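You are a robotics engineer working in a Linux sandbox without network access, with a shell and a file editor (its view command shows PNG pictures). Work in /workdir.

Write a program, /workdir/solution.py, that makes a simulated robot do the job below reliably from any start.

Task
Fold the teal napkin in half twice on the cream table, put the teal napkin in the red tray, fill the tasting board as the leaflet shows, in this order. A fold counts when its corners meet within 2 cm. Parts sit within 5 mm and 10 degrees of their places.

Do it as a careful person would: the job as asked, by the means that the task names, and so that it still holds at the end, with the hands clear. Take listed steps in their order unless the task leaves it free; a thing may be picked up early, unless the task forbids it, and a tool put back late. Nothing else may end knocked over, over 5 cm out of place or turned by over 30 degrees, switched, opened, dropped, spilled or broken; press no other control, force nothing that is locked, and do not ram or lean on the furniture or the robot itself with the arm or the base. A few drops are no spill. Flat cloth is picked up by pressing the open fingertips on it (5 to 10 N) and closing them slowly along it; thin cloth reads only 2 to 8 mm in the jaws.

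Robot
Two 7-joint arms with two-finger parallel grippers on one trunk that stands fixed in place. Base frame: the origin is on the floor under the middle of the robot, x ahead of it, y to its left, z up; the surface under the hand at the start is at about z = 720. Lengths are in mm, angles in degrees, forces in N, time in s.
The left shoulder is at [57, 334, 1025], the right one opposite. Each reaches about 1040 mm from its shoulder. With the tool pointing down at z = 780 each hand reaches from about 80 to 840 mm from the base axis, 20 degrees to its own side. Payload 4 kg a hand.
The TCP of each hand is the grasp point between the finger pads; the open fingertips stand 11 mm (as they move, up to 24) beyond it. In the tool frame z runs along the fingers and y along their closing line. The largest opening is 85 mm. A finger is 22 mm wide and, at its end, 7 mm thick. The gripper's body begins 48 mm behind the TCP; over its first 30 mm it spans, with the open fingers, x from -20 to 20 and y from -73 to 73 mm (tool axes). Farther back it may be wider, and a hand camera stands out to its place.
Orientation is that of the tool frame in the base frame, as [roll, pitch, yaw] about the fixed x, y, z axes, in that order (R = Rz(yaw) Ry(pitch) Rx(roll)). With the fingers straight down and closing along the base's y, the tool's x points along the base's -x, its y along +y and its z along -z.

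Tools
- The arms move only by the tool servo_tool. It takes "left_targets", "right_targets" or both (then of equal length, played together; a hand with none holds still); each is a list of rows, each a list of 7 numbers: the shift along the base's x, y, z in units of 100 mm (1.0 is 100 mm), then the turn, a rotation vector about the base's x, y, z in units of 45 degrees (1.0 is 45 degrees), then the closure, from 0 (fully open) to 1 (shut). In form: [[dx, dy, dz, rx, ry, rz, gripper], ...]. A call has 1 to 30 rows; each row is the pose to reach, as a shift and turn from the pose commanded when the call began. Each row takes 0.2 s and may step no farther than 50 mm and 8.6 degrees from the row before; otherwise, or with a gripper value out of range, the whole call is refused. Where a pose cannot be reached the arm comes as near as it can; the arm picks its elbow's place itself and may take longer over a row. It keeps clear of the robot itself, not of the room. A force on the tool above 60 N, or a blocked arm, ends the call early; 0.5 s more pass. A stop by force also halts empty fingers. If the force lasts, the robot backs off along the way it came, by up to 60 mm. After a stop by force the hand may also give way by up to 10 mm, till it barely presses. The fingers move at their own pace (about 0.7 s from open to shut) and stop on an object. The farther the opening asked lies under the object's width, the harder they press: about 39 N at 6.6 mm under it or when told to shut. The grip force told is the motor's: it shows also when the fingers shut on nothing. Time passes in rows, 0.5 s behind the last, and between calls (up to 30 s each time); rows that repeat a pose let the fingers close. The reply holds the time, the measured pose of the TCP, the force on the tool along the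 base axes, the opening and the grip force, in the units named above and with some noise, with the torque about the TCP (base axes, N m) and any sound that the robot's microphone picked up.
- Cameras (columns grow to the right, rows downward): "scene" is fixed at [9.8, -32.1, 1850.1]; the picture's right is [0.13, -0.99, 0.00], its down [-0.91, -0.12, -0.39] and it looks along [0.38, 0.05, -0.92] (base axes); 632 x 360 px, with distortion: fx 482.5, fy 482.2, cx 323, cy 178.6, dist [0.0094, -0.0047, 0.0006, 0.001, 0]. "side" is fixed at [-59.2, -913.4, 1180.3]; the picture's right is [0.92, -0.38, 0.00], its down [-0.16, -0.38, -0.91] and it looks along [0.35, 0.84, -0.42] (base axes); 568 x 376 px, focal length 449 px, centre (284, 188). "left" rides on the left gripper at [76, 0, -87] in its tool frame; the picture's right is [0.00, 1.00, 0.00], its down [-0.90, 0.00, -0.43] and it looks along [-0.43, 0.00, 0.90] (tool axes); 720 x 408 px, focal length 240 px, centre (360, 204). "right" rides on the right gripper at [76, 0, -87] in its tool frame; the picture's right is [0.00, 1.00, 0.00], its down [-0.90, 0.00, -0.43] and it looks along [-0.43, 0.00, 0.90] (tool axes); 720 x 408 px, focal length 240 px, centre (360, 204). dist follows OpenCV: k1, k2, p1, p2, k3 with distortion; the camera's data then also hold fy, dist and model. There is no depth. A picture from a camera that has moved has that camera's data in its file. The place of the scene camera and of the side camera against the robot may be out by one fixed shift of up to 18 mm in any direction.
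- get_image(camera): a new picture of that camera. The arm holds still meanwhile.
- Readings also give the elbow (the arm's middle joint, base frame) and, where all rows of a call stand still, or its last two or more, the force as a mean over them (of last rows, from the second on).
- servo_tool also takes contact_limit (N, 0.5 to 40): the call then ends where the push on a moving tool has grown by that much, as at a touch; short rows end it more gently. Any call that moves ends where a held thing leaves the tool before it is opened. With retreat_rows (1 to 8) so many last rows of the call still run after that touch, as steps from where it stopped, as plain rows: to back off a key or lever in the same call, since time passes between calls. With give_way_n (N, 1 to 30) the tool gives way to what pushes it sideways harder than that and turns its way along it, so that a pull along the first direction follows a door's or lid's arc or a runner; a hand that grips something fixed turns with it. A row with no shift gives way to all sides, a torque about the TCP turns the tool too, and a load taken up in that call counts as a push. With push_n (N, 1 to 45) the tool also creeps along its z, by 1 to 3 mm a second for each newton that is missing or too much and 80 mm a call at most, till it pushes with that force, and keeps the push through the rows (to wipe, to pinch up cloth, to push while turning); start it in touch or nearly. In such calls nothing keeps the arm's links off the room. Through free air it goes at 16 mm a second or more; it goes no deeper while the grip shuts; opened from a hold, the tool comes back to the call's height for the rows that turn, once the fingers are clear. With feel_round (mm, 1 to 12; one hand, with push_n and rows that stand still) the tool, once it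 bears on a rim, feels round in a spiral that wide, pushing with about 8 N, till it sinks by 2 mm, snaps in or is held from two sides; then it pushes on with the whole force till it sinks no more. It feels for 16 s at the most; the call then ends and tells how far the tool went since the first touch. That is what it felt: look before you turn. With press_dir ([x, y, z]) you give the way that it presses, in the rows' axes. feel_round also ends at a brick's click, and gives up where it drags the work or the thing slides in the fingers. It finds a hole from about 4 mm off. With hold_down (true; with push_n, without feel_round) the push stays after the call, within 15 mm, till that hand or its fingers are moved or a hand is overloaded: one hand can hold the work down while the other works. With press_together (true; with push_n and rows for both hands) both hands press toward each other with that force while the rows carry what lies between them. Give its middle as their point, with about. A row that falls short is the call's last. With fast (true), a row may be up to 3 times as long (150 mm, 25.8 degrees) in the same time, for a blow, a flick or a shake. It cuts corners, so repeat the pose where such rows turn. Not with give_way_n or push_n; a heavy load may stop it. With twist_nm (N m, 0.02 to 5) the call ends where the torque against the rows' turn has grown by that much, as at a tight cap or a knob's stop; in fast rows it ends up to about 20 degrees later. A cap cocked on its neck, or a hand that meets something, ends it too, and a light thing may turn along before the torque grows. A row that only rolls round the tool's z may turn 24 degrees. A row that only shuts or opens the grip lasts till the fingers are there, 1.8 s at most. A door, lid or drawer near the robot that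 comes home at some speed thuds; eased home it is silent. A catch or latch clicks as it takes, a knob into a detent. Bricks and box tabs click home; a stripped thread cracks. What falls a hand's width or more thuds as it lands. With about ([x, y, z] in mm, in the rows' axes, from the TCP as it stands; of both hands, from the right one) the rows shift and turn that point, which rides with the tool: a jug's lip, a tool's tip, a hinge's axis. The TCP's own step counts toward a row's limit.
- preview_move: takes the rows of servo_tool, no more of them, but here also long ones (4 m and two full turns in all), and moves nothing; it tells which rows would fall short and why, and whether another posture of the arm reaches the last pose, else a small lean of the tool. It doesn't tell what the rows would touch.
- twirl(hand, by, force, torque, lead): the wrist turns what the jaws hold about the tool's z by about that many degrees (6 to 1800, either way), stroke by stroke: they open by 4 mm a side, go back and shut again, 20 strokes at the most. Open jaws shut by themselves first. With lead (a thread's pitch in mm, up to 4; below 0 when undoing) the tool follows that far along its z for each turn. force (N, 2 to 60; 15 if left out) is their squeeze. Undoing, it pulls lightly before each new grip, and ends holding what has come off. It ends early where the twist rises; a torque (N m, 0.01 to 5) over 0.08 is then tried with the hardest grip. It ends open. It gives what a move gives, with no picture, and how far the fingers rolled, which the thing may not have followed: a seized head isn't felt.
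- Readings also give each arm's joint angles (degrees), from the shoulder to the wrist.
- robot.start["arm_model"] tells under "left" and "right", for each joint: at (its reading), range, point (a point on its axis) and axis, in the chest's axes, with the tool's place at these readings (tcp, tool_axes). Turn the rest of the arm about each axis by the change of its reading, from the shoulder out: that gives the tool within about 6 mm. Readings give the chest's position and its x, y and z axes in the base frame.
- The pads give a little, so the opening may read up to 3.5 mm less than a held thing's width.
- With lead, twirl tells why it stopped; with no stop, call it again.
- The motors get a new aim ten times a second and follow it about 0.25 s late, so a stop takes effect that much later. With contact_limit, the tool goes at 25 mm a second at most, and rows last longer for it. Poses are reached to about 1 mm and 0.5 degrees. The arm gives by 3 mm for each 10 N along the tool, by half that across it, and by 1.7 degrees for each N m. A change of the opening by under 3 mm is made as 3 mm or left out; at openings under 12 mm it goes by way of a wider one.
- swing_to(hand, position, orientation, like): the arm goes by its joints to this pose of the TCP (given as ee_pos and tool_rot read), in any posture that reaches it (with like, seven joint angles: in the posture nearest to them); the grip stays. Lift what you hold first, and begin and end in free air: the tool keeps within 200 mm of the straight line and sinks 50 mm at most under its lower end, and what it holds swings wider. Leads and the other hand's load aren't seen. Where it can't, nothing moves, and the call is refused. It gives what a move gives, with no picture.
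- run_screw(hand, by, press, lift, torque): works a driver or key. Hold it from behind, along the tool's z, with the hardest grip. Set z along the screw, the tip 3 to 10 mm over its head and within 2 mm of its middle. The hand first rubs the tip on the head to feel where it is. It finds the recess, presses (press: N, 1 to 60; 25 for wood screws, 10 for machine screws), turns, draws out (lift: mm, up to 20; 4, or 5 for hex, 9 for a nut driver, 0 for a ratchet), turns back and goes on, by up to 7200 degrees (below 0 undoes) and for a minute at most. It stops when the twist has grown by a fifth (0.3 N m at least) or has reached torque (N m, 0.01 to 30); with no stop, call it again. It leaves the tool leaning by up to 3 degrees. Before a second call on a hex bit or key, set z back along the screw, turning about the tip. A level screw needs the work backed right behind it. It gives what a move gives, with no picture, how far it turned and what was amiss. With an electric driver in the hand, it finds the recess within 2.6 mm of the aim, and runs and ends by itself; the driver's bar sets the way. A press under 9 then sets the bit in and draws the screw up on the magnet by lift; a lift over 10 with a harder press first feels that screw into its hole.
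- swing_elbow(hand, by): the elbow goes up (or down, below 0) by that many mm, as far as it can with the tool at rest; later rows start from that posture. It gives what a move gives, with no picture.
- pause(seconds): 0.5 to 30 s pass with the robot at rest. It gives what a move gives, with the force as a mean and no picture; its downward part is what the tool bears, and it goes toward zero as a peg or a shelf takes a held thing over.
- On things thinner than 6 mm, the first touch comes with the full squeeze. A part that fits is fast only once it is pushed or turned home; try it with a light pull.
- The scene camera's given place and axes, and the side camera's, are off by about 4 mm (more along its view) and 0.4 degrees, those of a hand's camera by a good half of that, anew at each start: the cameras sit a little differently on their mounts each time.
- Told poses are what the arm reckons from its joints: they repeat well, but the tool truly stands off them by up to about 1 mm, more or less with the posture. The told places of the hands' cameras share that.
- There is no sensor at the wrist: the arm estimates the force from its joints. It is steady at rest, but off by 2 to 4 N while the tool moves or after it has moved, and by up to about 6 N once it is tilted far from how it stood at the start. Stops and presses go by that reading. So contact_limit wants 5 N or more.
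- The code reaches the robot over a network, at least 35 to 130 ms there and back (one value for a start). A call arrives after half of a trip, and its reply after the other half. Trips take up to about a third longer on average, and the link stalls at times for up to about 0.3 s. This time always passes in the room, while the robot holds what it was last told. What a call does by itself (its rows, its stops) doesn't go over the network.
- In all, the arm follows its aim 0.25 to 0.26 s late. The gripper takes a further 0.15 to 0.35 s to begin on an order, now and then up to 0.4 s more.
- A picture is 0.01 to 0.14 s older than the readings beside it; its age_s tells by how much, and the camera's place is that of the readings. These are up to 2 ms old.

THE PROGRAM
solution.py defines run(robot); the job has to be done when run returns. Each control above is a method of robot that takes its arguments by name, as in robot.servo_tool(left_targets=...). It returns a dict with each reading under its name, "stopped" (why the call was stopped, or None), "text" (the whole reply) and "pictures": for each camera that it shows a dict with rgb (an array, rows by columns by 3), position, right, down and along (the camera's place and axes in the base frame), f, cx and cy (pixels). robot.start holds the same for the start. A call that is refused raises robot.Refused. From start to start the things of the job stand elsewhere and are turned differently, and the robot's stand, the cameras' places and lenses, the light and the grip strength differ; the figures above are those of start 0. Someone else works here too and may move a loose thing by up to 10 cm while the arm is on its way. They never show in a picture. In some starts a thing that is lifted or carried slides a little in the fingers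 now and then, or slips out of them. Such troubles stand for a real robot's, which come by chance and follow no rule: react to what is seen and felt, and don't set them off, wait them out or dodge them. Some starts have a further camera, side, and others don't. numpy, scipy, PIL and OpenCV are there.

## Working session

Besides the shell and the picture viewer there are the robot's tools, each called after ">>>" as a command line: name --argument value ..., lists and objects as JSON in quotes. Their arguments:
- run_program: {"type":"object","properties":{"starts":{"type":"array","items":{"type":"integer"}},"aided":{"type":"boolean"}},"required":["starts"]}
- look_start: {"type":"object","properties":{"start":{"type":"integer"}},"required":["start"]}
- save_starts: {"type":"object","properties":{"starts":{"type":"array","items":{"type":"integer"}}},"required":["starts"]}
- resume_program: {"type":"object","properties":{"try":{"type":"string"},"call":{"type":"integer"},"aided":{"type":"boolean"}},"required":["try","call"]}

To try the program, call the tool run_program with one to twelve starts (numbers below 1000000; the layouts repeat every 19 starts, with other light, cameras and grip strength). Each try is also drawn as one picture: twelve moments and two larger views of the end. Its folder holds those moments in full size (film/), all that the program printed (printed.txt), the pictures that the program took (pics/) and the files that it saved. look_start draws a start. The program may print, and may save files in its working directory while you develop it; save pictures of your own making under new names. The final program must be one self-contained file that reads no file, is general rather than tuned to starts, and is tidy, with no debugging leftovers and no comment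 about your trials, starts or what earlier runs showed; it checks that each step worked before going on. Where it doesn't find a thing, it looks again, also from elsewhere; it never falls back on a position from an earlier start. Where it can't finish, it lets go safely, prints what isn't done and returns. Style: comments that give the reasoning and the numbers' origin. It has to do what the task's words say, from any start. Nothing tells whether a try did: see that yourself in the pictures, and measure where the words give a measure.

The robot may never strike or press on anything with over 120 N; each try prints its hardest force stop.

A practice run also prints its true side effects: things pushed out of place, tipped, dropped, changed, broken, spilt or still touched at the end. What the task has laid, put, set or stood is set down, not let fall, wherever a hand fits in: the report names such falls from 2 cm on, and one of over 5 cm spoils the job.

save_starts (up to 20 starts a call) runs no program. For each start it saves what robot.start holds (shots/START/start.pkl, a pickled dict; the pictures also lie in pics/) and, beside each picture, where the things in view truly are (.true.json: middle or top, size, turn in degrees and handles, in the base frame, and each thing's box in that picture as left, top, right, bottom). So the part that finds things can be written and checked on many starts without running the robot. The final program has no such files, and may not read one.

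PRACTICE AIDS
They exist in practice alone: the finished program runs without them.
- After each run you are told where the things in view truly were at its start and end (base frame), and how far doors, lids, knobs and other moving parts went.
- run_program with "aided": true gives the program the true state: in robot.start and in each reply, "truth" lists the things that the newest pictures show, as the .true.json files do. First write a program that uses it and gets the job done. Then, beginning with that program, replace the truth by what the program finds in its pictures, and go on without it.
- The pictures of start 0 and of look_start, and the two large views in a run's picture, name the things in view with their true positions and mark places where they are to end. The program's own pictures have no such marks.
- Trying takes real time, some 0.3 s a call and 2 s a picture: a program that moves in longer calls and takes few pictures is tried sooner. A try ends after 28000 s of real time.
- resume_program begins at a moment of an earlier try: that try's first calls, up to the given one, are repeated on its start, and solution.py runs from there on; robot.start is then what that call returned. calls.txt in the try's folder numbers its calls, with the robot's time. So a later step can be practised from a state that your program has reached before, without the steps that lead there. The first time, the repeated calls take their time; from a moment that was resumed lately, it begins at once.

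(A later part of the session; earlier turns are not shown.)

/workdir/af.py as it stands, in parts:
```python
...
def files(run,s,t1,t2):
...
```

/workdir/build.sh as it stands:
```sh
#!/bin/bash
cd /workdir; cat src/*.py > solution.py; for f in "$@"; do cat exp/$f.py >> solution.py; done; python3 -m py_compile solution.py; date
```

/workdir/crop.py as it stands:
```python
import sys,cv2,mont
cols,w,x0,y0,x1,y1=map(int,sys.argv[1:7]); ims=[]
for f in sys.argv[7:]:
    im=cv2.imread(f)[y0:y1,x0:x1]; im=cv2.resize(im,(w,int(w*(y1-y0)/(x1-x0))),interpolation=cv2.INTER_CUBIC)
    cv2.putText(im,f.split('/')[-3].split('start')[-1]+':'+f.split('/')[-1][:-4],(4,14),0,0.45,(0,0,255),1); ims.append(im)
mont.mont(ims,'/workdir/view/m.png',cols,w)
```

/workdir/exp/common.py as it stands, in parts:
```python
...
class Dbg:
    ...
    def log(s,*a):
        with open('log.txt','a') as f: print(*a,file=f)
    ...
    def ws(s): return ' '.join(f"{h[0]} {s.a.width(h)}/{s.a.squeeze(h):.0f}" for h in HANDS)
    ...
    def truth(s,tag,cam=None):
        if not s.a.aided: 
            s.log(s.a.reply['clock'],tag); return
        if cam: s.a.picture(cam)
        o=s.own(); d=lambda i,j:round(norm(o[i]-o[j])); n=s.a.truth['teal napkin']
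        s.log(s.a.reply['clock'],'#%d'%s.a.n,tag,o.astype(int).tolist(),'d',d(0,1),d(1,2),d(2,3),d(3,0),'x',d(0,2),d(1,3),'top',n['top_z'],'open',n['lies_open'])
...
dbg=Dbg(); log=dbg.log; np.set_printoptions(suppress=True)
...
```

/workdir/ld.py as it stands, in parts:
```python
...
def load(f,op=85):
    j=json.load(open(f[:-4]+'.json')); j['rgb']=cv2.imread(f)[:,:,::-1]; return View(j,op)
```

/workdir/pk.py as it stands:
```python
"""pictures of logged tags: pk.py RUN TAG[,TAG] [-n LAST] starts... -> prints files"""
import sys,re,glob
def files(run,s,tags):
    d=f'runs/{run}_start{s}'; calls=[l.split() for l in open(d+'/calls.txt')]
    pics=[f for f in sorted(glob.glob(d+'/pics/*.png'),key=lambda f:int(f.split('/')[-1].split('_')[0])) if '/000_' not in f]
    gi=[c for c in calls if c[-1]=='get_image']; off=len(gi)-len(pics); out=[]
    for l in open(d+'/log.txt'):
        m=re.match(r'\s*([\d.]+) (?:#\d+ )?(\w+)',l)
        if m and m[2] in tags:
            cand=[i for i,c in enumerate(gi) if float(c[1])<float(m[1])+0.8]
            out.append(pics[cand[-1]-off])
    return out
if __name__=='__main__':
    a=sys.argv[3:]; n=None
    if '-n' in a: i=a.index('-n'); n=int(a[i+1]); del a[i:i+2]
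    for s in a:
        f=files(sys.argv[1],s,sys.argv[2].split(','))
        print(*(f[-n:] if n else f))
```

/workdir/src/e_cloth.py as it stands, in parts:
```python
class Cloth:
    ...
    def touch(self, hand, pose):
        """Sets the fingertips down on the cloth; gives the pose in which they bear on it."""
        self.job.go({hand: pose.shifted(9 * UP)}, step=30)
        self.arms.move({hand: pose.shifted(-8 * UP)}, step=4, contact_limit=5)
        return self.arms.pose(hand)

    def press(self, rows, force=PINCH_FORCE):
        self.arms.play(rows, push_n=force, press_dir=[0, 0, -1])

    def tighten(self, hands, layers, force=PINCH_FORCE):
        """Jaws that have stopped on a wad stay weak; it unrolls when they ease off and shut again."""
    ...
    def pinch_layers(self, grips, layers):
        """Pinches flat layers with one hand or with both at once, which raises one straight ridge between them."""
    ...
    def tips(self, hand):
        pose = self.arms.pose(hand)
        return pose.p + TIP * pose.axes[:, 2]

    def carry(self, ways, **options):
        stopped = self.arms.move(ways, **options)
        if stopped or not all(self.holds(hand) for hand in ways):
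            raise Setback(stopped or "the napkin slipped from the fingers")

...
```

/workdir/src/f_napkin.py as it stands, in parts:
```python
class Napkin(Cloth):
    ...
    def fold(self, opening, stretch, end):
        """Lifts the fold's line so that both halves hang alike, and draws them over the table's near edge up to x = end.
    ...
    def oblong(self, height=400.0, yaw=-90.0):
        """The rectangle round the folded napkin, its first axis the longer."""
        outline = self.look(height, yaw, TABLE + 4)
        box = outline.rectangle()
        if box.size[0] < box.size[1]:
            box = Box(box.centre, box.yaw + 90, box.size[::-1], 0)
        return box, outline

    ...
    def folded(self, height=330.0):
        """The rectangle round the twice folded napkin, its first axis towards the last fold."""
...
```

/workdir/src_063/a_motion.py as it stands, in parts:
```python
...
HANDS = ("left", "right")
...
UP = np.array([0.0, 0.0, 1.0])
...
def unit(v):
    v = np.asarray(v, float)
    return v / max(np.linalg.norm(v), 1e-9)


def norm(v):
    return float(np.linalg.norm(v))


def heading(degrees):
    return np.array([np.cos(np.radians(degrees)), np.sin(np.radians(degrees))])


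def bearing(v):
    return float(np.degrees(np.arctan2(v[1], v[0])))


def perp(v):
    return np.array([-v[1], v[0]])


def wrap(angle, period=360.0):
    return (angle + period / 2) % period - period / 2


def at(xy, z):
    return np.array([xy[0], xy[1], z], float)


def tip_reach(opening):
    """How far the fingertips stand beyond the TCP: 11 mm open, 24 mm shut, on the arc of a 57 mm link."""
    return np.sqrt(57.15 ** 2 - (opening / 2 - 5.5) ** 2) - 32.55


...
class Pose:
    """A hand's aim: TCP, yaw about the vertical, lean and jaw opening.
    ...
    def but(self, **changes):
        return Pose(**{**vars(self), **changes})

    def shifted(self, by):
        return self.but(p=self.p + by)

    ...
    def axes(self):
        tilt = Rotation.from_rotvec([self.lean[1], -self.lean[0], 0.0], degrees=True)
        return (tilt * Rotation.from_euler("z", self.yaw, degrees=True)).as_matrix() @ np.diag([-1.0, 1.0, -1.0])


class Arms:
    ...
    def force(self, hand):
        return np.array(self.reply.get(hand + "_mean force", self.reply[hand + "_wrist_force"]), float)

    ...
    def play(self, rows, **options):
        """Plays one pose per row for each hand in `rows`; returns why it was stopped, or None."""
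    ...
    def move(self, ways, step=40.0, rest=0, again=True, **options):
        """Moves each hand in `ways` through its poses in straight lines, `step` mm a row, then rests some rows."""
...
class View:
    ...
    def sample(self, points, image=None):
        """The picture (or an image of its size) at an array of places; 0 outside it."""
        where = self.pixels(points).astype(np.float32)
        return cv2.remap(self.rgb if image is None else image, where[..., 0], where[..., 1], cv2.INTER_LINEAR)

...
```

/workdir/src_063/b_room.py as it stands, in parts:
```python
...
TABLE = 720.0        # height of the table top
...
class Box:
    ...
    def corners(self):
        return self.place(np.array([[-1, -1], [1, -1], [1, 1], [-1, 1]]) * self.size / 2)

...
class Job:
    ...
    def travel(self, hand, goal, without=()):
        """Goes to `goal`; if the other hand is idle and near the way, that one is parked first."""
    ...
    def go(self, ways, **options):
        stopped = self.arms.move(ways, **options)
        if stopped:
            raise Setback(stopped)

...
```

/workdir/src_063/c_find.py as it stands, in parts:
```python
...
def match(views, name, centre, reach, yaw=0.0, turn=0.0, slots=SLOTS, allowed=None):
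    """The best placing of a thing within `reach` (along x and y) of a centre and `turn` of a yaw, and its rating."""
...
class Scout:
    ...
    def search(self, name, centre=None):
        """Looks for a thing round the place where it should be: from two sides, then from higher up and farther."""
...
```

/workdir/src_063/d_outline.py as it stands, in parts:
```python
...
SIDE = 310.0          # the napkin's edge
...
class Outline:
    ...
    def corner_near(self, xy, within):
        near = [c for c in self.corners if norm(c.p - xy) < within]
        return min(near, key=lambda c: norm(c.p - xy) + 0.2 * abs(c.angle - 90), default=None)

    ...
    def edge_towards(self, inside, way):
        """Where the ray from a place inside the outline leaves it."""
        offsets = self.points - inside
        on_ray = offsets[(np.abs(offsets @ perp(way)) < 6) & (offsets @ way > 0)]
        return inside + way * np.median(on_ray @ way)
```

```bash
cd /workdir; for r in 013 014 015 016 017 018 019 020 021 022; do d=$(ls -d runs/${r}_*|head -1); echo "== $d"; tail -n 12 $d/log.txt | sed 's/\[\[.*\]\]//' | cut -c1-140 | tail -6; done; head -c 1500 exp/e3.py
```

```text
== runs/013_start12
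begin 21:12:12 /workdir/runs/013_start12 True ['bash_tool_3b388d2d-4c3e-455c-9599-6f37b4c2cec6', 'bash_jobs.1000', '.kept.list'] dict_keys([
240.3 12:14 mid NAP (, 0.45, 825.0)
 t=240.3 left p=[347.   94.1 833.8] yaw=37.8 lean=[ 0.2 -0.1] F=[-1.38 -3.59 -1.85] w=2.2 q=[16.0, 31.0, -32.0, 117.0, 27.0, 39.0, 76.0]
 t=240.3 right p=[ 323.  -189.9  833.7] yaw=-38.6 lean=[ 0.4 -0. ] F=[1.13 5.14 0.47] w=2.2 q=[42.0, 21.0, 18.0, 132.0, -12.0, 29.0, 127.0]
{'name': 'teal napkin', 'centre': [333.0, -53.0, 746.0], 'corners': , 'lies_open': 0.45}
end 21:12:14
== runs/014_start12
begin 21:13:06 /workdir/runs/014_start12 True ['bash_tool_3b388d2d-4c3e-455c-9599-6f37b4c2cec6', 'bash_jobs.1000', '.kept.list'] dict_keys([
253.4 13:08 mid NAP (, 0.46, 742.0)
 t=253.4 left p=[ 339.9  329.9 1050.2] yaw=89.8 lean=[-0.  -0.3] F=[-0.87  1.21 -1.96] w=85.1 q=[-21.0, -3.0, -19.0, 108.0, -1.0, 74.0, 92.0
 t=253.4 right p=[ 309.2  -24.9 1119.2] yaw=-89.9 lean=[ 0.3 -0.2] F=[-1.05  0.59 -0.44] w=85.1 q=[60.0, 11.0, 11.0, 81.0, -2.0, 88.0, 42.0]
{'name': 'teal napkin', 'centre': [321.0, -55.0, 723.0], 'corners': , 'lies_open': 0.46}
end 21:13:08
== runs/015_start12
VARIANT /workdir/q/01.py
244.4 15:00 down  01 12 23 30 02 13: 22 308 53 306 312 306 top 741.0
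246.3 15:12 open  01 12 23 30 02 13: 16 311 51 306 315 305 top 742.0
248.0 15:21 off  01 12 23 30 02 13: 16 311 51 306 315 305 top 742.0
== runs/016_start12
VARIANT /workdir/q/02.py
244.3 16:33 down  01 12 23 30 02 13: 31 309 38 309 310 312 top 753.0
246.2 16:44 open  01 12 23 30 02 13: 2 312 22 310 312 310 top 751.0
247.8 16:51 off  01 12 23 30 02 13: 2 310 6 310 309 311 top 742.0
== runs/017_start12
VARIANT /workdir/q/03.py
TEXT 245.9 ['right hand out of reach, approached as far as the arm can: row 3 (row 3: joint 4 at its end (1 is at the shoulder); short by 13
== runs/018_start12
246.2 20:03 open  01 12 23 30 02 13: 7 314 34 310 311 313 top 748.0
247.7 20:06 off  01 12 23 30 02 13: 7 314 34 310 311 313 top 748.0
box [324. -62.] [327. 143.] 87 44627.61234445604 
  pinch right [ 317.3 -206.2  745. ] 746.2 [(1.9, 1.3), (1.9, 2.4), (1.5, 1.4), (1.5, 0.6)] dt [2.1 7.2 2.8]
270.2 20:46 pinched  01 12 23 30 02 13: 6 313 36 311 311 313 top 748.0
STOP servo_tool stopped in row 3 (right hand): the held thing left the tool; the commanded pose is now the measured one
== runs/019_start12
287.6 23:50 mid  01 12 23 30 02 13: 19 202 122 176 221 162 top 828.0
290.0 24:01 down  01 12 23 30 02 13: 20 174 124 90 192 73 top 767.0
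292.3 24:06 open  01 12 23 30 02 13: 20 177 118 94 196 78 top 757.0
293.8 24:09 off  01 12 23 30 02 13: 20 177 118 94 196 78 top 757.0
box [379. -18.] [185. 155.] 37 26033.315662788475 
299.8 24:13 end  01 12 23 30 02 13: 20 177 118 94 196 78 top 757.0
== runs/020_start12
  w [(1.9, 26.1)]
276.8 29:30 down  01 12 23 30 02 13: 16 45 45 24 43 40 top 774.0
278.7 29:41 open  01 12 23 30 02 13: 16 46 43 23 40 40 top 767.0
281.4 29:51 off  01 12 23 30 02 13: 16 46 44 23 41 40 top 761.0
box [419. -52.] [175. 172.] 75 26266.08869051302 
289.1 30:05 end  01 12 23 30 02 13: 16 46 44 23 41 40 top 761.0
== runs/021_start12
  w [(3.0, 29.0, array([-0., -2., -1.])), (2.2, 28.5, array([ 0.,  2., -1.]))]
305.0 36:57 down  01 12 23 30 02 13: 13 79 70 14 79 25 top 762.0
306.9 37:11 open  01 12 23 30 02 13: 14 79 71 13 79 25 top 752.0
309.6 37:22 off  01 12 23 30 02 13: 21 72 70 14 78 30 top 751.0
box [436. -30.] [160. 167.] 86 24246.757963383065 
325.2 37:46 end  01 12 23 30 02 13: 21 72 70 14 78 30 top 751.0
== runs/022_start12
  w [(0.0, 15.1, array([-1.,  1., -2.])), (1.9, 5.8, array([-1., -0., -0.]))]
352.8 57:08 down  01 12 23 30 02 13: 29 29 16 35 20 30 top 799.0
354.7 57:13 open  01 12 23 30 02 13: 30 28 17 36 20 29 top 796.0
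357.3 57:18 off  01 12 23 30 02 13: 29 28 17 36 20 29 top 797.0
box [ 395. -106.] [163. 150.] 44 18796.62597220004 
373.0 57:29 end  01 12 23 30 02 13: 29 28 17 36 20 29 top 797.0
def run(robot):
    a=X(robot); home(a)
    rk=a.thing('garnish rack'); bd=a.thing('tasting board'); num=a.thing('table number'); v=a.thing('vanilla taster')
    r=np.array(rk['centre']); b=np.array(bd['centre']); n=np.array(num['centre']); v=np.array(v['centre'])
    for p in [Pose([b[0]+60,b[1]-120,1050],90),Pose([b[0]+60,b[1]+60,1050],90),Pose([n[0],n[1]-10,850],90),Pose([r[0],r[1]+70,850],90),Pose([r[0]-60,r[1]+60,860],0,(20,0)),Pose([r[0]-60,r[1]-70,860],0,(20,0)),Pose([v[0],v[1],830],0),Pose([b[0]+30,b[1]+60,800],90),Pose([b[0]+30,b[1]+60,800],0)]:
        a.move({'left':p}); a.picture('left'); a.st('left')
    for t in a.truth: print(t)
```

```bash
cd /workdir; cat ld.py; cat > mesh.py <<'E'
from ld import *
import glob,re,json,pk,cv2,numpy as np
prof=[];ims=[]
for d in sorted(glob.glob('runs/06[34]_*')+glob.glob('runs/057_*')+glob.glob('runs/046_*')):
    run,s=d.split('/')[1].split('_start')
    try: fs=pk.files(run,s,['look'])
    except Exception as e: continue
    ls=[l for l in open(d+'/log.txt') if re.match(r'\s*[\d.]+ #\d+ look',l)]
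    for f,l in zip(fs,ls):
        c=np.array(json.loads(re.search(r'\[\[.*\]\]',l)[0]),float)
        dd=[np.linalg.norm(c[i]-c[(i+1)%4]) for i in range(4)]
        if min(dd)<300 or 'right' not in f: continue
        v=load(f); u=np.linspace(0,1,621); U,V=np.meshgrid(u,u)
        P=((1-U)*(1-V))[...,None]*c[0]+(U*(1-V))[...,None]*c[1]+(U*V)[...,None]*c[2]+((1-U)*V)[...,None]*c[3]
        im=v.sample(P,np.log(v.rgb.astype(np.float32).sum(-1)+8)); ims.append(v.sample(P))
        g=cv2.GaussianBlur(im,(0,0),4)
        for a in (g,g.T):
            s_=cv2.blur(a,(1,41)); d2=np.abs(np.diff(s_,2,axis=1))[40:-40].mean(0); prof.append(d2/np.median(d2))
print(len(prof)); p=np.mean(prof,0); p=(p+p[::-1])/2
q=p[40:-40]-cv2.GaussianBlur(p[None],(0,0),30)[0][40:-40]; x=(np.arange(len(p))[40:-40]+1)/620
for n in range(8,33): print(n,round(float(q@np.cos(2*np.pi*n*x)/len(q)*200),2),end=' | ')
cv2.imwrite('view/m.png',np.vstack([np.hstack([cv2.resize(np.clip((i.astype(float)-i.mean((0,1)))*4+128,0,255).astype(np.uint8),(450,450)) for i in ims[k:k+4]]) for k in (0,4)])[...,::-1])
E
python3 mesh.py
```

```text
import sys; sys.path.insert(0,'/workdir')
import json,numpy as np,cv2
src=open('/workdir/solution.py').read()
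class D:
    def __getattr__(s,k): return lambda *a,**k:None
g={'dbg':D()}; exec(src,g); globals().update(g)
def load(f,op=85):
    j=json.load(open(f[:-4]+'.json')); j['rgb']=cv2.imread(f)[:,:,::-1]; return View(j,op)
68
8 7.47 | 9 0.24 | 10 -10.19 | 11 -16.37 | 12 -16.41 | 13 -11.96 | 14 -9.87 | 15 -4.28 | 16 0.02 | 17 4.7 | 18 7.75 | 19 10.06 | 20 8.83 | 21 7.83 | 22 5.33 | 23 1.67 | 24 -2.67 | 25 -4.84 | 26 -6.53 | 27 -7.28 | 28 -6.28 | 29 -4.87 | 30 -2.33 | 31 0.23 | 32 2.51 | 
```

View /workdir/view/m.png

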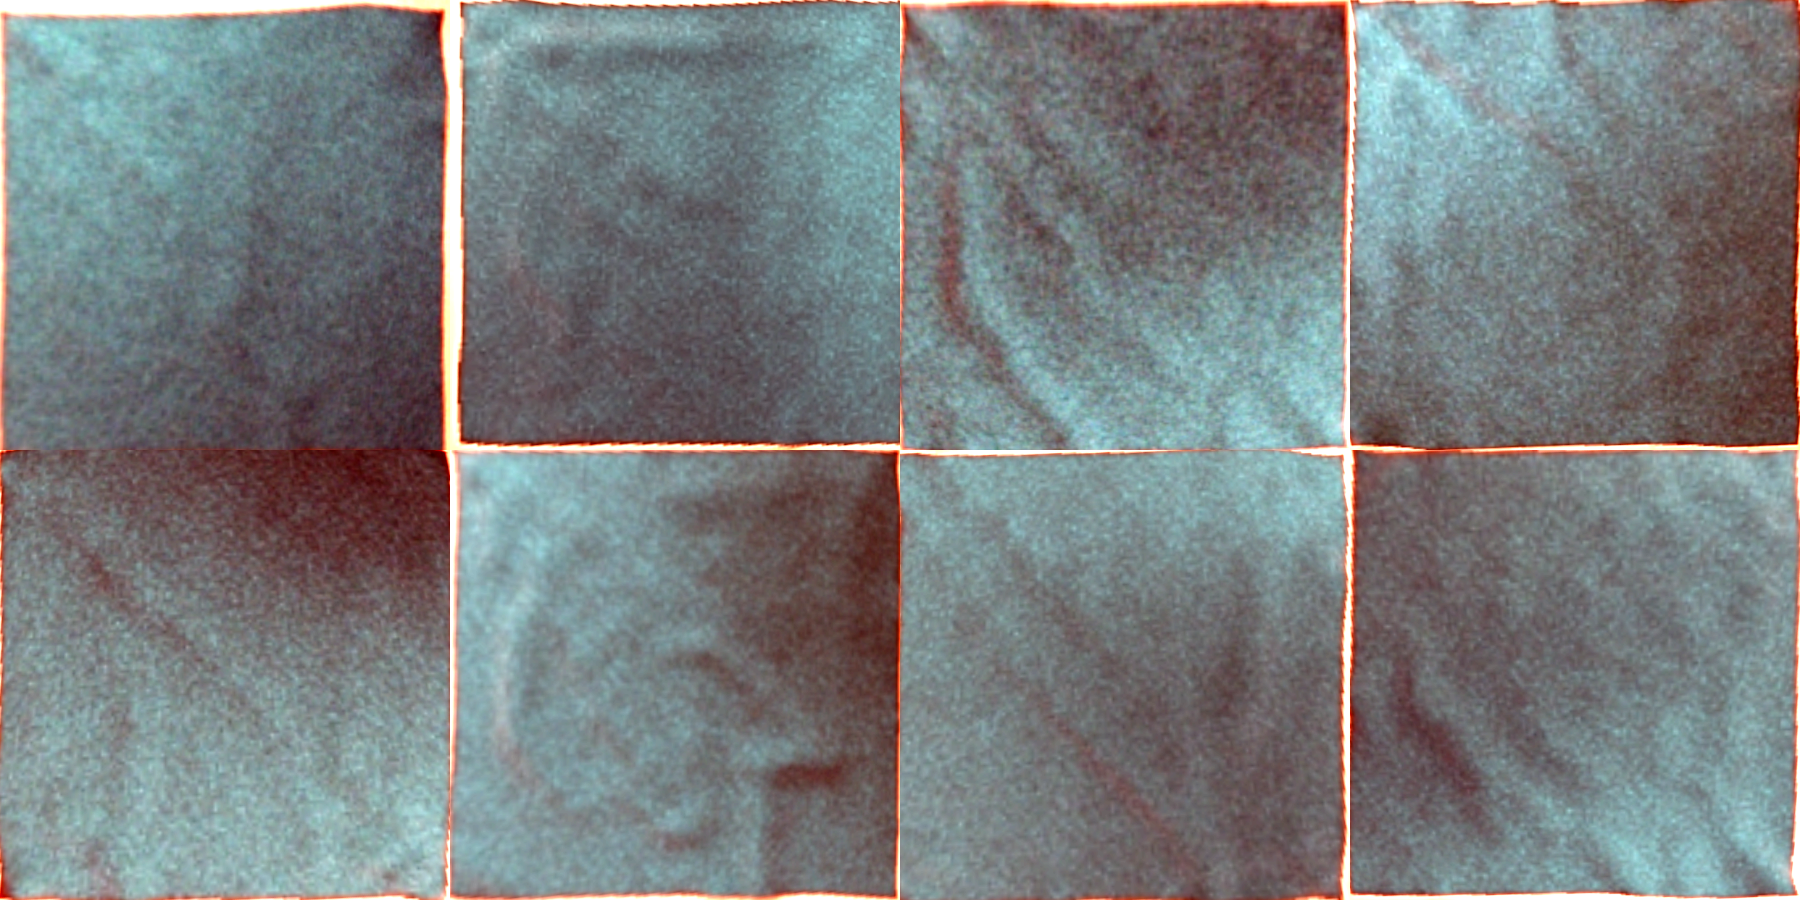

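```bash
cd /workdir; sed -n '/^def g2/,/^def run/p' runs/056_start57/solution.py | cut -c1-230; sed -n '/^def seq/,/^def /p' runs/053_start57/solution.py | cut -c1-230; cat runs/061_start57/variant.txt; head -5 runs/061_start57/log.txt; grep -n -m3 -i "resum\|repeat" runs/061_start57/calls.txt runs/061_start57/printed.txt; sed -n 170,180p runs/061_start57/calls.txt
```

```text
def g2(n,opening=66,depth=(22,22),lean=(13,13),tilt=(0,0)):
    box,outline=n.oblong(); box.yaw=wrap(box.yaw,180)
    near,far=(getattr(outline.corner_near(p,35),"p",p) for p in box.corners()[:2])
    way,grips=unit(far-near),{}; across=perp(way); opening=np.ones(2)*opening
    for hand,side,d,l,t,o in zip(('right','left'),(-1,1),depth,lean,tilt,opening):
        place=outline.edge_towards((near+far)/2+SIDE/4*across,side*across)-side*d*across
        pose=Pose(at(place,TABLE+11*np.sin(np.radians(abs(l)))),bearing(way)+side*270,-l*side*across+t*way,o)
        grips[hand]=pose.but(p=pose.p-tip_reach(o)*pose.axes[:,2])
        n.job.travel(hand,grips[hand].shifted(at(100*side*across,150)))
        n.job.go({hand:grips[hand].shifted(40*UP)})
    return grips
def mom(a,tag):
    log('    ',a.reply['clock'],tag,*[f"{h[0]} z={a.pose(h).p[2]} lean={a.pose(h).lean.round(1)} w={a.width(h)} F={a.force(h).round()} M={a.reply[h+'_moment']}" for h in HANDS])
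def p2(n,grips,force=8,lead=0,rows=9,stages=1,pics=False):
    a=n.arms
    n.job.go({h:[p.shifted(9*UP),p.shifted(3*UP)] for h,p in grips.items()},step=30); mom(a,'above')
    now={h:a.pose(h) for h in grips}
    parts={'left':[1]*3+list(np.linspace(1,0,rows+1))+[0]*lead,'right':[1]*(3+lead)+list(np.linspace(1,0,rows+1))} if lead>=0 else {'right':[1]*3+list(np.linspace(1,0,rows+1))+[0]*-lead,'left':[1]*(3-lead)+list(np.linspace(1,0,row
    N=len(parts['left']); cuts=[0,N] if stages==1 else [0]+list(np.linspace(4,N,stages).astype(int))
    for i,j in zip(cuts,cuts[1:]):
        push(a,{h:[a.pose(h).but(opening=grips[h].opening*q) for q in parts[h][i:j]] for h in grips},force); mom(a,'st')
        if pics and i and j<N: dbg.truth('stage','right')
    n.tighten(grips,2); log('  pinched',ws(a))
def fold_tray(n):
    src=Napkin.second_fold
    cr,sl=n.crease,n.slide; n.crease=lambda *a:None; n.slide=lambda *a:None; ob=n.oblong; first=[1]
    def oblong(**k):
        if first: first.pop(); return Box((0,0),0,(1,1),0),None
        return ob(**k)
    n.oblong=oblong; n.second_fold(); n.crease,n.slide=cr,sl
    n.into_tray(n.room.things['tray']); dbg.truth('END','scene')
def gv(n,**k): return g2(n,**{**dict(depth=(17,21),lean=(0,21)),**k})
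def seq(n,grips,lift=15,force=8):
    a=n.arms
    for h in ('left','right'):
        p=grips[h]; n.job.go({h:[p.shifted(9*UP),p.shifted(3*UP)]},step=30); now=a.pose(h)
        push(a,{h:[now.but(opening=p.opening*q) for q in [1]*3+list(np.linspace(1,0,10))]},force); n.tighten([h],2)
        if h=='left': n.job.go({h:a.pose(h).shifted(lift*UP)},step=8); dbg.truth('stage','right')
    n.job.go({'left':a.pose('left').shifted(-lift*UP)}); log('  pinched',ws(a))
def hang(n,stretch=6.5):
    a=n.arms; dbg.truth('pinched','right')
    e={h:a.pose(h).shifted([0,s*stretch/2,0]) for h,s in zip(HANDS,(1,-1))}
    a.move({h:[p.shifted(20*UP),p.shifted(60*UP),p.shifted(170*UP)] for h,p in e.items()},step=20,rest=3); dbg.truth('hang','right'); log('  ',ws(a))
def run(robot):
def seq(n,grips,lift=15,force=8):
    a=n.arms
    for h in ('left','right'):
        p=grips[h]; n.job.go({h:[p.shifted(9*UP),p.shifted(3*UP)]},step=30); now=a.pose(h)
        push(a,{h:[now.but(opening=p.opening*q) for q in [1]*3+list(np.linspace(1,0,10))]},force); n.tighten([h],2)
        if h=='left': n.job.go({h:a.pose(h).shifted(lift*UP)},step=8); dbg.truth('stage','right')
    n.job.go({'left':a.pose('left').shifted(-lift*UP)}); log('  pinched',ws(a))
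def hang(n,stretch=6.5):
a,job,n=resume(robot,'046',57)
fold_tray(n,False,tent=[(25,0)],R=(60,15),air=4,stretch=5)
VARIANT /workdir/q/01.py fold_tray(n,False,tent=[(25,0)],R=(60,15),air=4,stretch=5)
spot [ 450. -155.]
FLAT 0
322.3 #3 look [[601, -238, 728], [293, -224, 729], [293, -228, 724], [605, -240, 721]] d 308 6 312 8 x 308 313 top 729.0 open 0.51
    area 0.50 True [156.7 312. ] [([301.0, -71.0], 90, [153.0, 309.0], 2), ([296.0, -225.0], 91, [306.0, 153.0], 1), ([603.0, -237.0], 93, [152.0, 306.0], 2), ([612.0, -83.0], 88, [310.0, 152.0], 2)]
170 388.2 s servo_tool
171 390.0 s servo_tool
172 391.7 s servo_tool
173 397.1 s servo_tool
174 398.8 s servo_tool
175 403.8 s servo_tool
176 405.5 s servo_tool
177 405.6 s get_image
178 405.7 s get_image
```

```bash
cd /workdir; head -3 runs/061_start57/calls.txt; diff <(cut -d' ' -f1-4 runs/046_start57/calls.txt) <(cut -d' ' -f1-4 runs/061_start57/calls.txt) | head -5; sed -n 138,146p runs/046_start57/calls.txt; ls runs/061_start57/pics | tail -32 | head -12 | tr '\n' ' '; echo; grep -E "creased|look" runs/064_start3842/log.txt | cut -c1-40 | tail -9; awk '$2>420 && $2<450' runs/064_start3842/calls.txt | tr '\n' ';'
```

```text
1 7.0 s swing_to
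2 9.9 s servo_tool
3 10.0 s get_image
141,209c141,178
< 141 326.3 s servo_tool
< 142 328.7 s servo_tool
< 143 330.3 s servo_tool
< 144 335.8 s servo_tool
138 318.9 s servo_tool
139 321.0 s servo_tool
140 321.1 s get_image
141 326.3 s servo_tool
142 328.7 s servo_tool
143 330.3 s servo_tool
144 335.8 s servo_tool
145 338.0 s servo_tool
146 339.3 s servo_tool
173_scene.json 173_scene.png 175_right.json 175_right.png 186_right.json 186_right.png 190_right.json 190_right.png 192_right.json 192_right.png 195_right.json 195_right.png 
381.9 #163 look [[328, 54, 723], [315, -
428.9 #182 look [[396, 46, 725], [397, -
438.8 #187 creased [[397, 46, 725], [397
450.1 #194 look [[298, -180, 725], [598,
567.5 #236 look [[374, -182, 731], [381,
575.6 #241 look [[374, -182, 731], [381,
589.8 #248 look [[295, -96, 731], [284, 
626.7 #265 look [[366, -429, 733], [339,
642.0 #274 look [[405, -399, 732], [380,
178 420.1 s servo_tool;179 421.9 s servo_tool;180 424.9 s servo_tool;181 428.9 s servo_tool;182 429.0 s get_image;183 432.6 s servo_tool;184 434.4 s servo_tool;185 436.6 s servo_tool;186 438.8 s servo_tool;187 438.9 s get_image;188 441.3 s servo_tool;189 442.1 s servo_tool;190 443.7 s servo_tool;191 446.9 s servo_tool;192 447.9 s servo_tool;
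```

```bash
cd /workdir; sed -n 141,144p runs/061_start57/calls.txt; cp -r src src_064; cat > exp/x2.py <<'E'

def setup2(n,R=(19,6,66.),L=(21,21,66.)):
    box,outline=n.oblong(); box.yaw=wrap(box.yaw,180)
    near,far=(getattr(outline.corner_near(p,35),"p",p) for p in box.corners()[:2])
    way=unit(far-near); across,middle=perp(way),(near+far)/2+SIDE/4*perp(way)
    def grip(side,depth,lean,opening):
        place=outline.edge_towards(middle,side*across)-side*depth*across
        pose=Pose(at(place,TABLE+11*np.sin(np.radians(lean))),bearing(way)+side*270,-lean*side*across,opening)
        return pose.but(p=pose.p-tip_reach(opening)*pose.axes[:,2])
    left,right=grip(1,*L),grip(-1,*R)
    for hand,pose,side in (("right",right,-1),("left",left,1)):
        n.job.travel(hand,pose.shifted(at(100*side*across,150)))
        n.job.go({hand:pose.shifted(40*UP)})
    return left,right,across
def pin_first(n,lift=20,give=3,force=8,stages=1,full=False,**k):
    a=n.arms; left,right,across=setup2(n,**k)
    now=n.touch('right',right)
    a.play({'right':[now]*3},push_n=force,press_dir=[0,0,-1],hold_down=True); dbg.truth('stage','right')
    n.pinch_layers({'left':left},2); dbg.truth('stage','right')
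    n.carry({'left':a.pose('left').shifted(at(-give*across,lift))},step=8); dbg.truth('stage','right'); log('F',a.force('left'),a.force('right'))
    parts=np.array_split(np.linspace(1,0,12),stages)
    for q in parts:
        n.press({'right':[a.pose('right').but(opening=right.opening*p) for p in q]},force); dbg.truth('stage','right')
    log('  pinched',dbg.ws()); n.tighten(['right'],2)
    finish(n,full,5+give)
def finish(n,full,stretch,opening=66.):
    a=n.arms
    if full: n.fold(opening,stretch,max(n.room.near_edge+191,480)); n.spine=heading(0); n.folded(); return
    t={h:n.tips(h) for h in HANDS}; way=unit((t['left']-t['right'])[:2]); dbg.truth('pinched','right')
    e={h:a.pose(h).shifted(at(s*way*stretch/2,TABLE-t[h][2])) for h,s in zip(HANDS,(1,-1))}
    a.move({h:[p.shifted(35*UP),p.shifted(70*UP)] for h,p in e.items()},step=20,rest=1); dbg.truth('stage','right')
    a.move({h:p.shifted(175*UP) for h,p in e.items()},step=20,rest=3); dbg.truth('hang','right'); log('  ',dbg.ws())
E
./build.sh common x2 q; mkdir -p q; printf "a,job,n=resume(robot,'046',57)\npin_first(n,stages=4)\n" > q/01.py
```

```text
141 322.3 s servo_tool
142 322.3 s get_image
143 327.6 s servo_tool
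144 329.9 s servo_tool
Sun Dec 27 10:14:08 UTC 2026
```

>>> resume_program --try "046_start57" --call 140 --aided true

```text
start 57: the program ran to its end; ended at 388 s after 34 calls; force stops 0; side effects: tf napkin is still touched; picture: runs/065_start57/film.png
truly, at the start (base frame, mm): teal napkin middle [493.0, -136.0, 740.0], its own corners [[496.0, -26.0, 721.0], [550.0, -143.0, 739.0], [552.0, -195.0, 721.0], [437.0, -163.0, 721.0]], 21% lying open; cream table top [505.0, -100.0, 720.0], turned -90.0 degrees; red tray top [384.0, -403.0, 724.0], turned -84.0 degrees; vanilla taster middle [428.0, 224.0, 750.0], turned 161.0 degrees; wafer roll middle [557.0, 356.0, 762.0], turned -95.0 degrees; gelato spoon middle [547.0, 237.0, 771.0], turned -95.0 degrees; strawberry taster middle [460.0, 82.0, 750.0], turned -44.0 degrees; wafer roll middle [554.0, 317.0, 762.0], turned -95.0 degrees; gelato spoon middle [543.0, 197.0, 771.0], turned -95.0 degrees; chocolate taster middle [466.0, 393.0, 750.0], turned 99.0 degrees; wafer roll middle [550.0, 277.0, 762.0], turned -95.0 degrees; gelato spoon middle [540.0, 157.0, 771.0], turned -95.0 degrees; table number middle [536.0, 117.0, 771.0], turned -95.0 degrees; garnish rack middle [547.0, 237.0, 734.0], turned -95.0 degrees; tasting leaflet middle [699.0, 310.0, 853.0], turned -90.0 degrees; tasting board middle [330.0, 225.0, 730.0], turned -90.0 degrees
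truly, at the end (base frame, mm): teal napkin middle [454.0, -162.0, 840.0], its own corners [[470.0, -239.0, 773.0], [432.0, -232.0, 772.0], [439.0, -237.0, 767.0], [461.0, -231.0, 766.0]], 6% lying open; cream table top [505.0, -100.0, 720.0], turned -90.0 degrees; red tray top [384.0, -483.0, 724.0], turned -84.0 degrees; vanilla taster middle [428.0, 224.0, 750.0], turned 161.0 degrees; wafer roll middle [557.0, 356.0, 762.0], turned -95.0 degrees; gelato spoon middle [547.0, 237.0, 771.0], turned -95.0 degrees; strawberry taster middle [460.0, 82.0, 750.0], turned -44.0 degrees; wafer roll middle [554.0, 317.0, 762.0], turned -95.0 degrees; gelato spoon middle [543.0, 197.0, 771.0], turned -95.0 degrees; chocolate taster middle [466.0, 393.0, 750.0], turned 99.0 degrees; wafer roll middle [550.0, 277.0, 762.0], turned -95.0 degrees; gelato spoon middle [540.0, 157.0, 771.0], turned -95.0 degrees; table number middle [536.0, 117.0, 771.0], turned -95.0 degrees; red tray middle [384.0, -483.0, 730.0], turned -84.0 degrees; garnish rack middle [547.0, 237.0, 734.0], turned -95.0 degrees; tasting board middle [330.0, 225.0, 730.0], turned -90.0 degrees
```

```bash
cd /workdir; cat > rs.sh <<'E'
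#!/bin/bash
# resume story: rs.sh RUN START
for r in "$@"; do d=$(ls -d runs/${r}_*|head -1); s=${d##*start}; echo "== $d"; grep -v -E "area|spot|FLAT" $d/log.txt | sed -E 's/\[\[([0-9-]+), ([0-9-]+), ([0-9-]+)\], \[([0-9-]+), ([0-9-]+), ([0-9-]+)\], \[([0-9-]+), ([0-9-]+), ([0-9-]+)\], \[([0-9-]+), ([0-9-]+), ([0-9-]+)\]\]/x \1 \4 \7 \10 z \3 \6 \9/' | cut -c1-150; done
E
cat > rs.py <<'E'
import sys,glob,re,json,numpy as np
for r in sys.argv[1:]:
  for d in sorted(glob.glob(f'runs/{r}_*')):
    print('==',d)
    for l in open(d+'/log.txt'):
        if re.search('area|spot|FLAT',l): continue
        m=re.search(r'\[\[.*\]\]',l)
        if m and ' d ' in l:
            c=np.array(json.loads(m[0])); l=l[:m.start()]+f"x{c[:,0]} y{c[:,1]} z{c[:,2]-720}"+l[m.end():]
        print(l.rstrip()[:190])
E
python3 rs.py 065; python3 crop.py 3 620 180 80 540 300 $(python3 pk.py 065 stage,hang 57)
```

```text
== runs/065_start57
VARIANT /workdir/q/01.py pin_first(n,stages=4)
322.4 #3 look x[601 293 293 605] y[-238 -224 -228 -240] z[8 9 4 1] d 308 6 312 8 x 308 313 top 729.0 open 0.51
344.4 #13 stage x[601 294 293 605] y[-238 -225 -228 -240] z[8 9 4 1] d 307 6 312 8 x 308 311 top 729.0 open 0.51
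  pinched l 3.2/22 r 67.2/2
351.3 #16 stage x[600 300 297 604] y[-213 -197 -203 -213] z[ 7 10  4  1] d 300 9 307 7 x 303 305 top 752.0 open 0.45
352.6 #18 stage x[599 301 298 604] y[-211 -195 -200 -211] z[ 7 10  4  1] d 298 8 306 8 x 301 304 top 765.0 open 0.45
F [-2.1 -2.5 -2.4] [-1.1 -0.8  7.4]
354.4 #20 stage x[597 306 304 602] y[-211 -200 -205 -212] z[7 9 3 1] d 291 8 298 8 x 293 296 top 766.0 open 0.44
356.8 #22 stage x[591 313 311 595] y[-216 -208 -213 -217] z[7 8 2 1] d 278 8 284 7 x 280 282 top 766.0 open 0.42
359.0 #24 stage x[581 322 320 585] y[-227 -218 -224 -228] z[7 8 3 1] d 259 8 265 7 x 261 263 top 766.0 open 0.41
365.8 #26 stage x[576 326 325 580] y[-232 -223 -229 -233] z[7 8 2 1] d 250 9 255 7 x 251 254 top 766.0 open 0.4
  pinched l 3.2/22 r 6.4/3
    wad l 3.2/22 r 6.4/3
    again l 3.2/22 r 4.0/4
    wad l 3.2/22 r 4.0/4
    again l 3.2/21 r 3.6/6
    wad l 3.2/21 r 3.6/6
    again l 3.2/22 r 3.6/4
384.4 #30 pinched x[575 327 326 578] y[-234 -224 -230 -235] z[7 8 2 1] d 248 9 252 7 x 249 251 top 766.0 open 0.4
386.0 #32 stage x[541 360 359 544] y[-238 -230 -235 -239] z[7 8 3 1] d 181 7 185 7 x 182 184 top 817.0 open 0.31
388.4 #34 hang x[470 431 439 461] y[-239 -232 -237 -231] z[53 52 47 46] d 40 11 23 14 x 32 31 top 924.0 open 0.06
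   l 3.2/22 r 3.6/5
```

View /workdir/view/m.png

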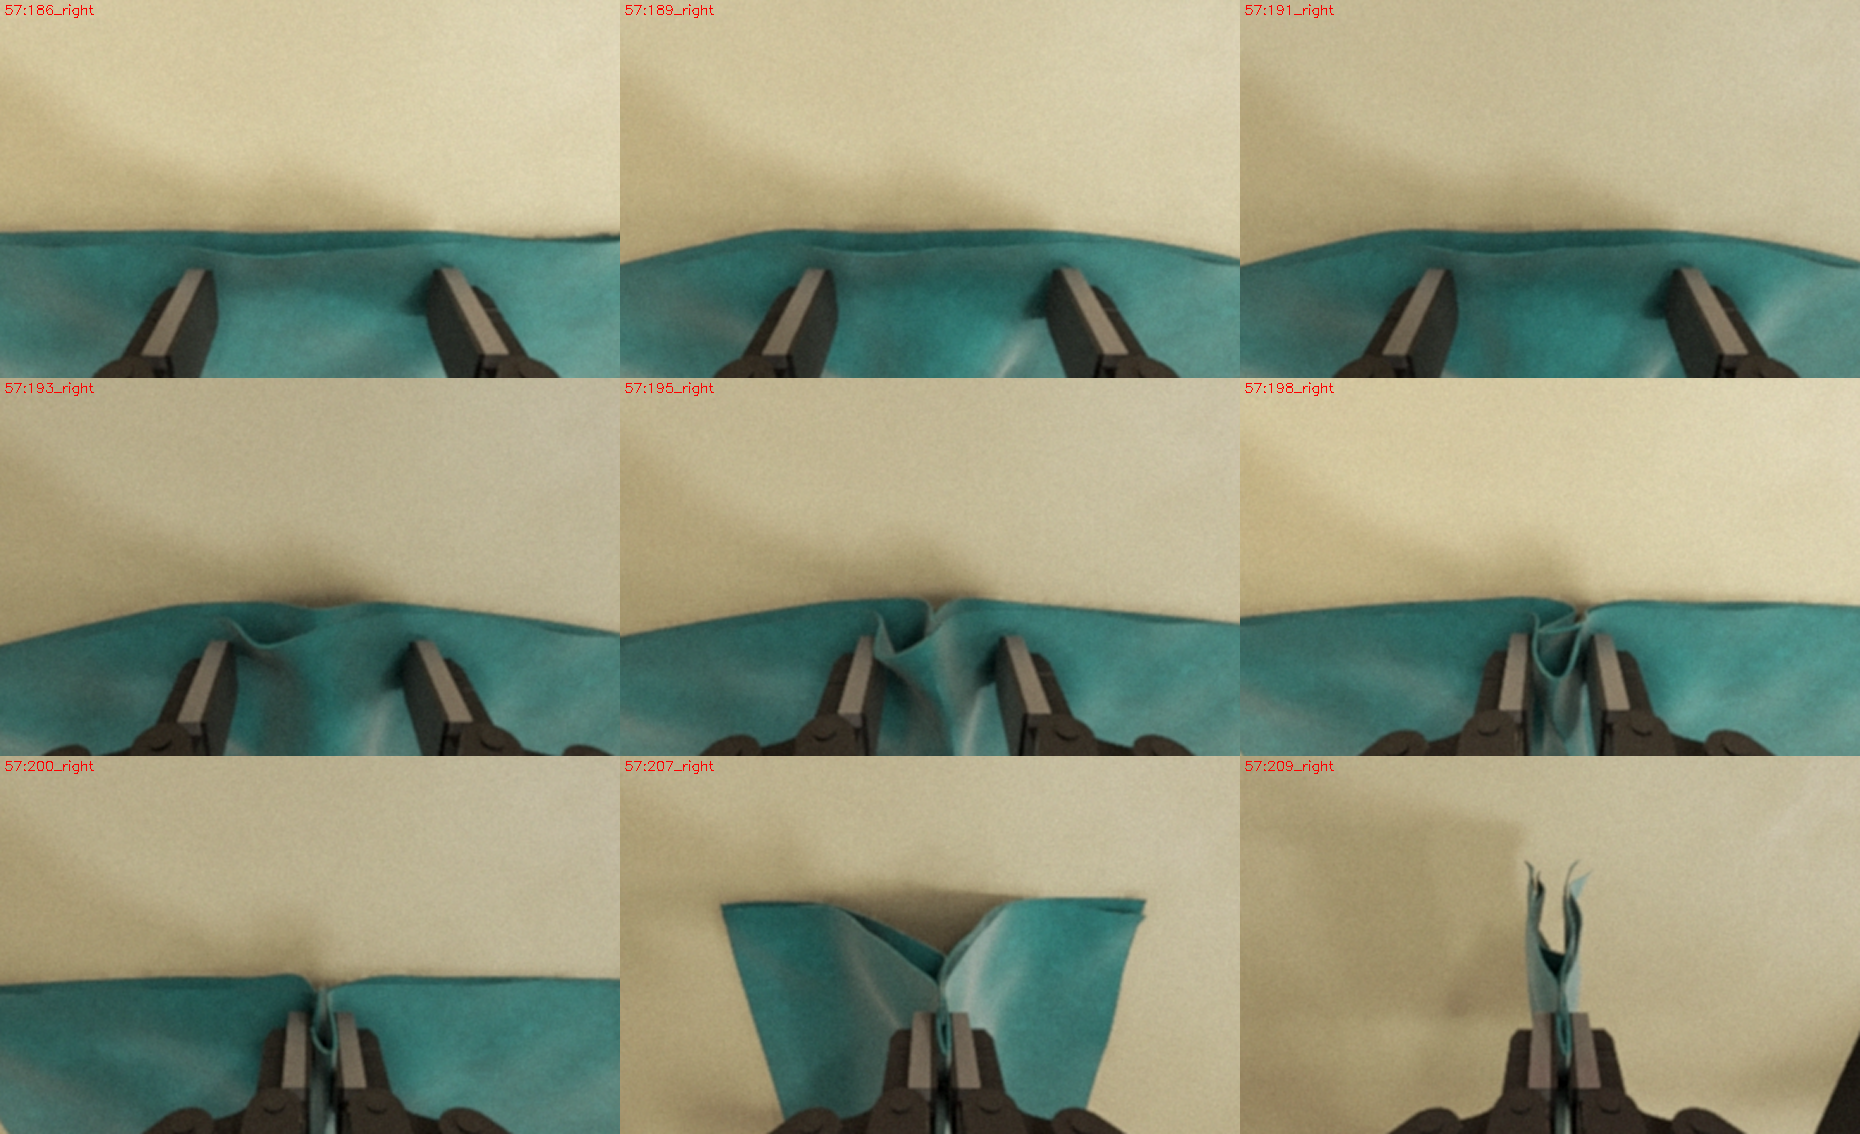

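```bash
cd /workdir; printf "a,job,n=resume(robot,'046',57)\npin_first(n,stages=3,lift=35,give=4,R=(17,6,48.))\n" > q/01.py; printf "a,job,n=resume(robot,'046',57)\npin_first(n,stages=4,lift=45,give=6,R=(19,6,66.))\n" > q/02.py
```

```text
(no output)
```

>>> resume_program --try "046_start57" --call 140 --aided true

```text
start 57: the program ran to its end; ended at 385 s after 32 calls; force stops 0; side effects: tf napkin is still touched; picture: runs/066_start57/film.png
truly, at the start (base frame, mm): teal napkin middle [493.0, -136.0, 740.0], its own corners [[496.0, -26.0, 721.0], [550.0, -143.0, 739.0], [552.0, -195.0, 721.0], [437.0, -163.0, 721.0]], 21% lying open; cream table top [505.0, -100.0, 720.0], turned -90.0 degrees; red tray top [384.0, -403.0, 724.0], turned -84.0 degrees; vanilla taster middle [428.0, 224.0, 750.0], turned 161.0 degrees; wafer roll middle [557.0, 356.0, 762.0], turned -95.0 degrees; gelato spoon middle [547.0, 237.0, 771.0], turned -95.0 degrees; strawberry taster middle [460.0, 82.0, 750.0], turned -44.0 degrees; wafer roll middle [554.0, 317.0, 762.0], turned -95.0 degrees; gelato spoon middle [543.0, 197.0, 771.0], turned -95.0 degrees; chocolate taster middle [466.0, 393.0, 750.0], turned 99.0 degrees; wafer roll middle [550.0, 277.0, 762.0], turned -95.0 degrees; gelato spoon middle [540.0, 157.0, 771.0], turned -95.0 degrees; table number middle [536.0, 117.0, 771.0], turned -95.0 degrees; garnish rack middle [547.0, 237.0, 734.0], turned -95.0 degrees; tasting leaflet middle [699.0, 310.0, 853.0], turned -90.0 degrees; tasting board middle [330.0, 225.0, 730.0], turned -90.0 degrees
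truly, at the end (base frame, mm): teal napkin middle [452.0, -159.0, 834.0], its own corners [[460.0, -238.0, 771.0], [431.0, -219.0, 758.0], [442.0, -223.0, 750.0], [452.0, -222.0, 751.0]], 6% lying open; cream table top [505.0, -100.0, 720.0], turned -90.0 degrees; red tray top [384.0, -483.0, 724.0], turned -84.0 degrees; vanilla taster middle [428.0, 224.0, 750.0], turned 161.0 degrees; wafer roll middle [557.0, 356.0, 762.0], turned -95.0 degrees; gelato spoon middle [547.0, 237.0, 771.0], turned -95.0 degrees; strawberry taster middle [460.0, 82.0, 750.0], turned -44.0 degrees; wafer roll middle [554.0, 317.0, 762.0], turned -95.0 degrees; gelato spoon middle [543.0, 197.0, 771.0], turned -95.0 degrees; chocolate taster middle [466.0, 393.0, 750.0], turned 99.0 degrees; wafer roll middle [550.0, 277.0, 762.0], turned -95.0 degrees; gelato spoon middle [540.0, 157.0, 771.0], turned -95.0 degrees; table number middle [536.0, 117.0, 771.0], turned -95.0 degrees; red tray middle [384.0, -483.0, 730.0], turned -84.0 degrees; garnish rack middle [547.0, 237.0, 734.0], turned -95.0 degrees; tasting board middle [330.0, 225.0, 730.0], turned -90.0 degrees
```

>>> resume_program --try "046_start57" --call 140 --aided true

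```text
start 57: the program ran to its end; ended at 365 s after 31 calls; force stops 0; side effects: tf napkin is still touched; picture: runs/067_start57/film.png
truly, at the start (base frame, mm): teal napkin middle [493.0, -136.0, 740.0], its own corners [[496.0, -26.0, 721.0], [550.0, -143.0, 739.0], [552.0, -195.0, 721.0], [437.0, -163.0, 721.0]], 21% lying open; cream table top [505.0, -100.0, 720.0], turned -90.0 degrees; red tray top [384.0, -403.0, 724.0], turned -84.0 degrees; vanilla taster middle [428.0, 224.0, 750.0], turned 161.0 degrees; wafer roll middle [557.0, 356.0, 762.0], turned -95.0 degrees; gelato spoon middle [547.0, 237.0, 771.0], turned -95.0 degrees; strawberry taster middle [460.0, 82.0, 750.0], turned -44.0 degrees; wafer roll middle [554.0, 317.0, 762.0], turned -95.0 degrees; gelato spoon middle [543.0, 197.0, 771.0], turned -95.0 degrees; chocolate taster middle [466.0, 393.0, 750.0], turned 99.0 degrees; wafer roll middle [550.0, 277.0, 762.0], turned -95.0 degrees; gelato spoon middle [540.0, 157.0, 771.0], turned -95.0 degrees; table number middle [536.0, 117.0, 771.0], turned -95.0 degrees; garnish rack middle [547.0, 237.0, 734.0], turned -95.0 degrees; tasting leaflet middle [699.0, 310.0, 853.0], turned -90.0 degrees; tasting board middle [330.0, 225.0, 730.0], turned -90.0 degrees
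truly, at the end (base frame, mm): teal napkin middle [453.0, -166.0, 841.0], its own corners [[470.0, -242.0, 775.0], [428.0, -237.0, 776.0], [442.0, -244.0, 771.0], [457.0, -237.0, 769.0]], 6% lying open; cream table top [505.0, -100.0, 720.0], turned -90.0 degrees; red tray top [384.0, -483.0, 724.0], turned -84.0 degrees; vanilla taster middle [428.0, 224.0, 750.0], turned 161.0 degrees; wafer roll middle [557.0, 356.0, 762.0], turned -95.0 degrees; gelato spoon middle [547.0, 237.0, 771.0], turned -95.0 degrees; strawberry taster middle [460.0, 82.0, 750.0], turned -44.0 degrees; wafer roll middle [554.0, 317.0, 762.0], turned -95.0 degrees; gelato spoon middle [543.0, 197.0, 771.0], turned -95.0 degrees; chocolate taster middle [466.0, 393.0, 750.0], turned 99.0 degrees; wafer roll middle [550.0, 277.0, 762.0], turned -95.0 degrees; gelato spoon middle [540.0, 157.0, 771.0], turned -95.0 degrees; table number middle [536.0, 117.0, 771.0], turned -95.0 degrees; red tray middle [384.0, -483.0, 730.0], turned -84.0 degrees; garnish rack middle [547.0, 237.0, 734.0], turned -95.0 degrees; tasting board middle [330.0, 225.0, 730.0], turned -90.0 degrees
```

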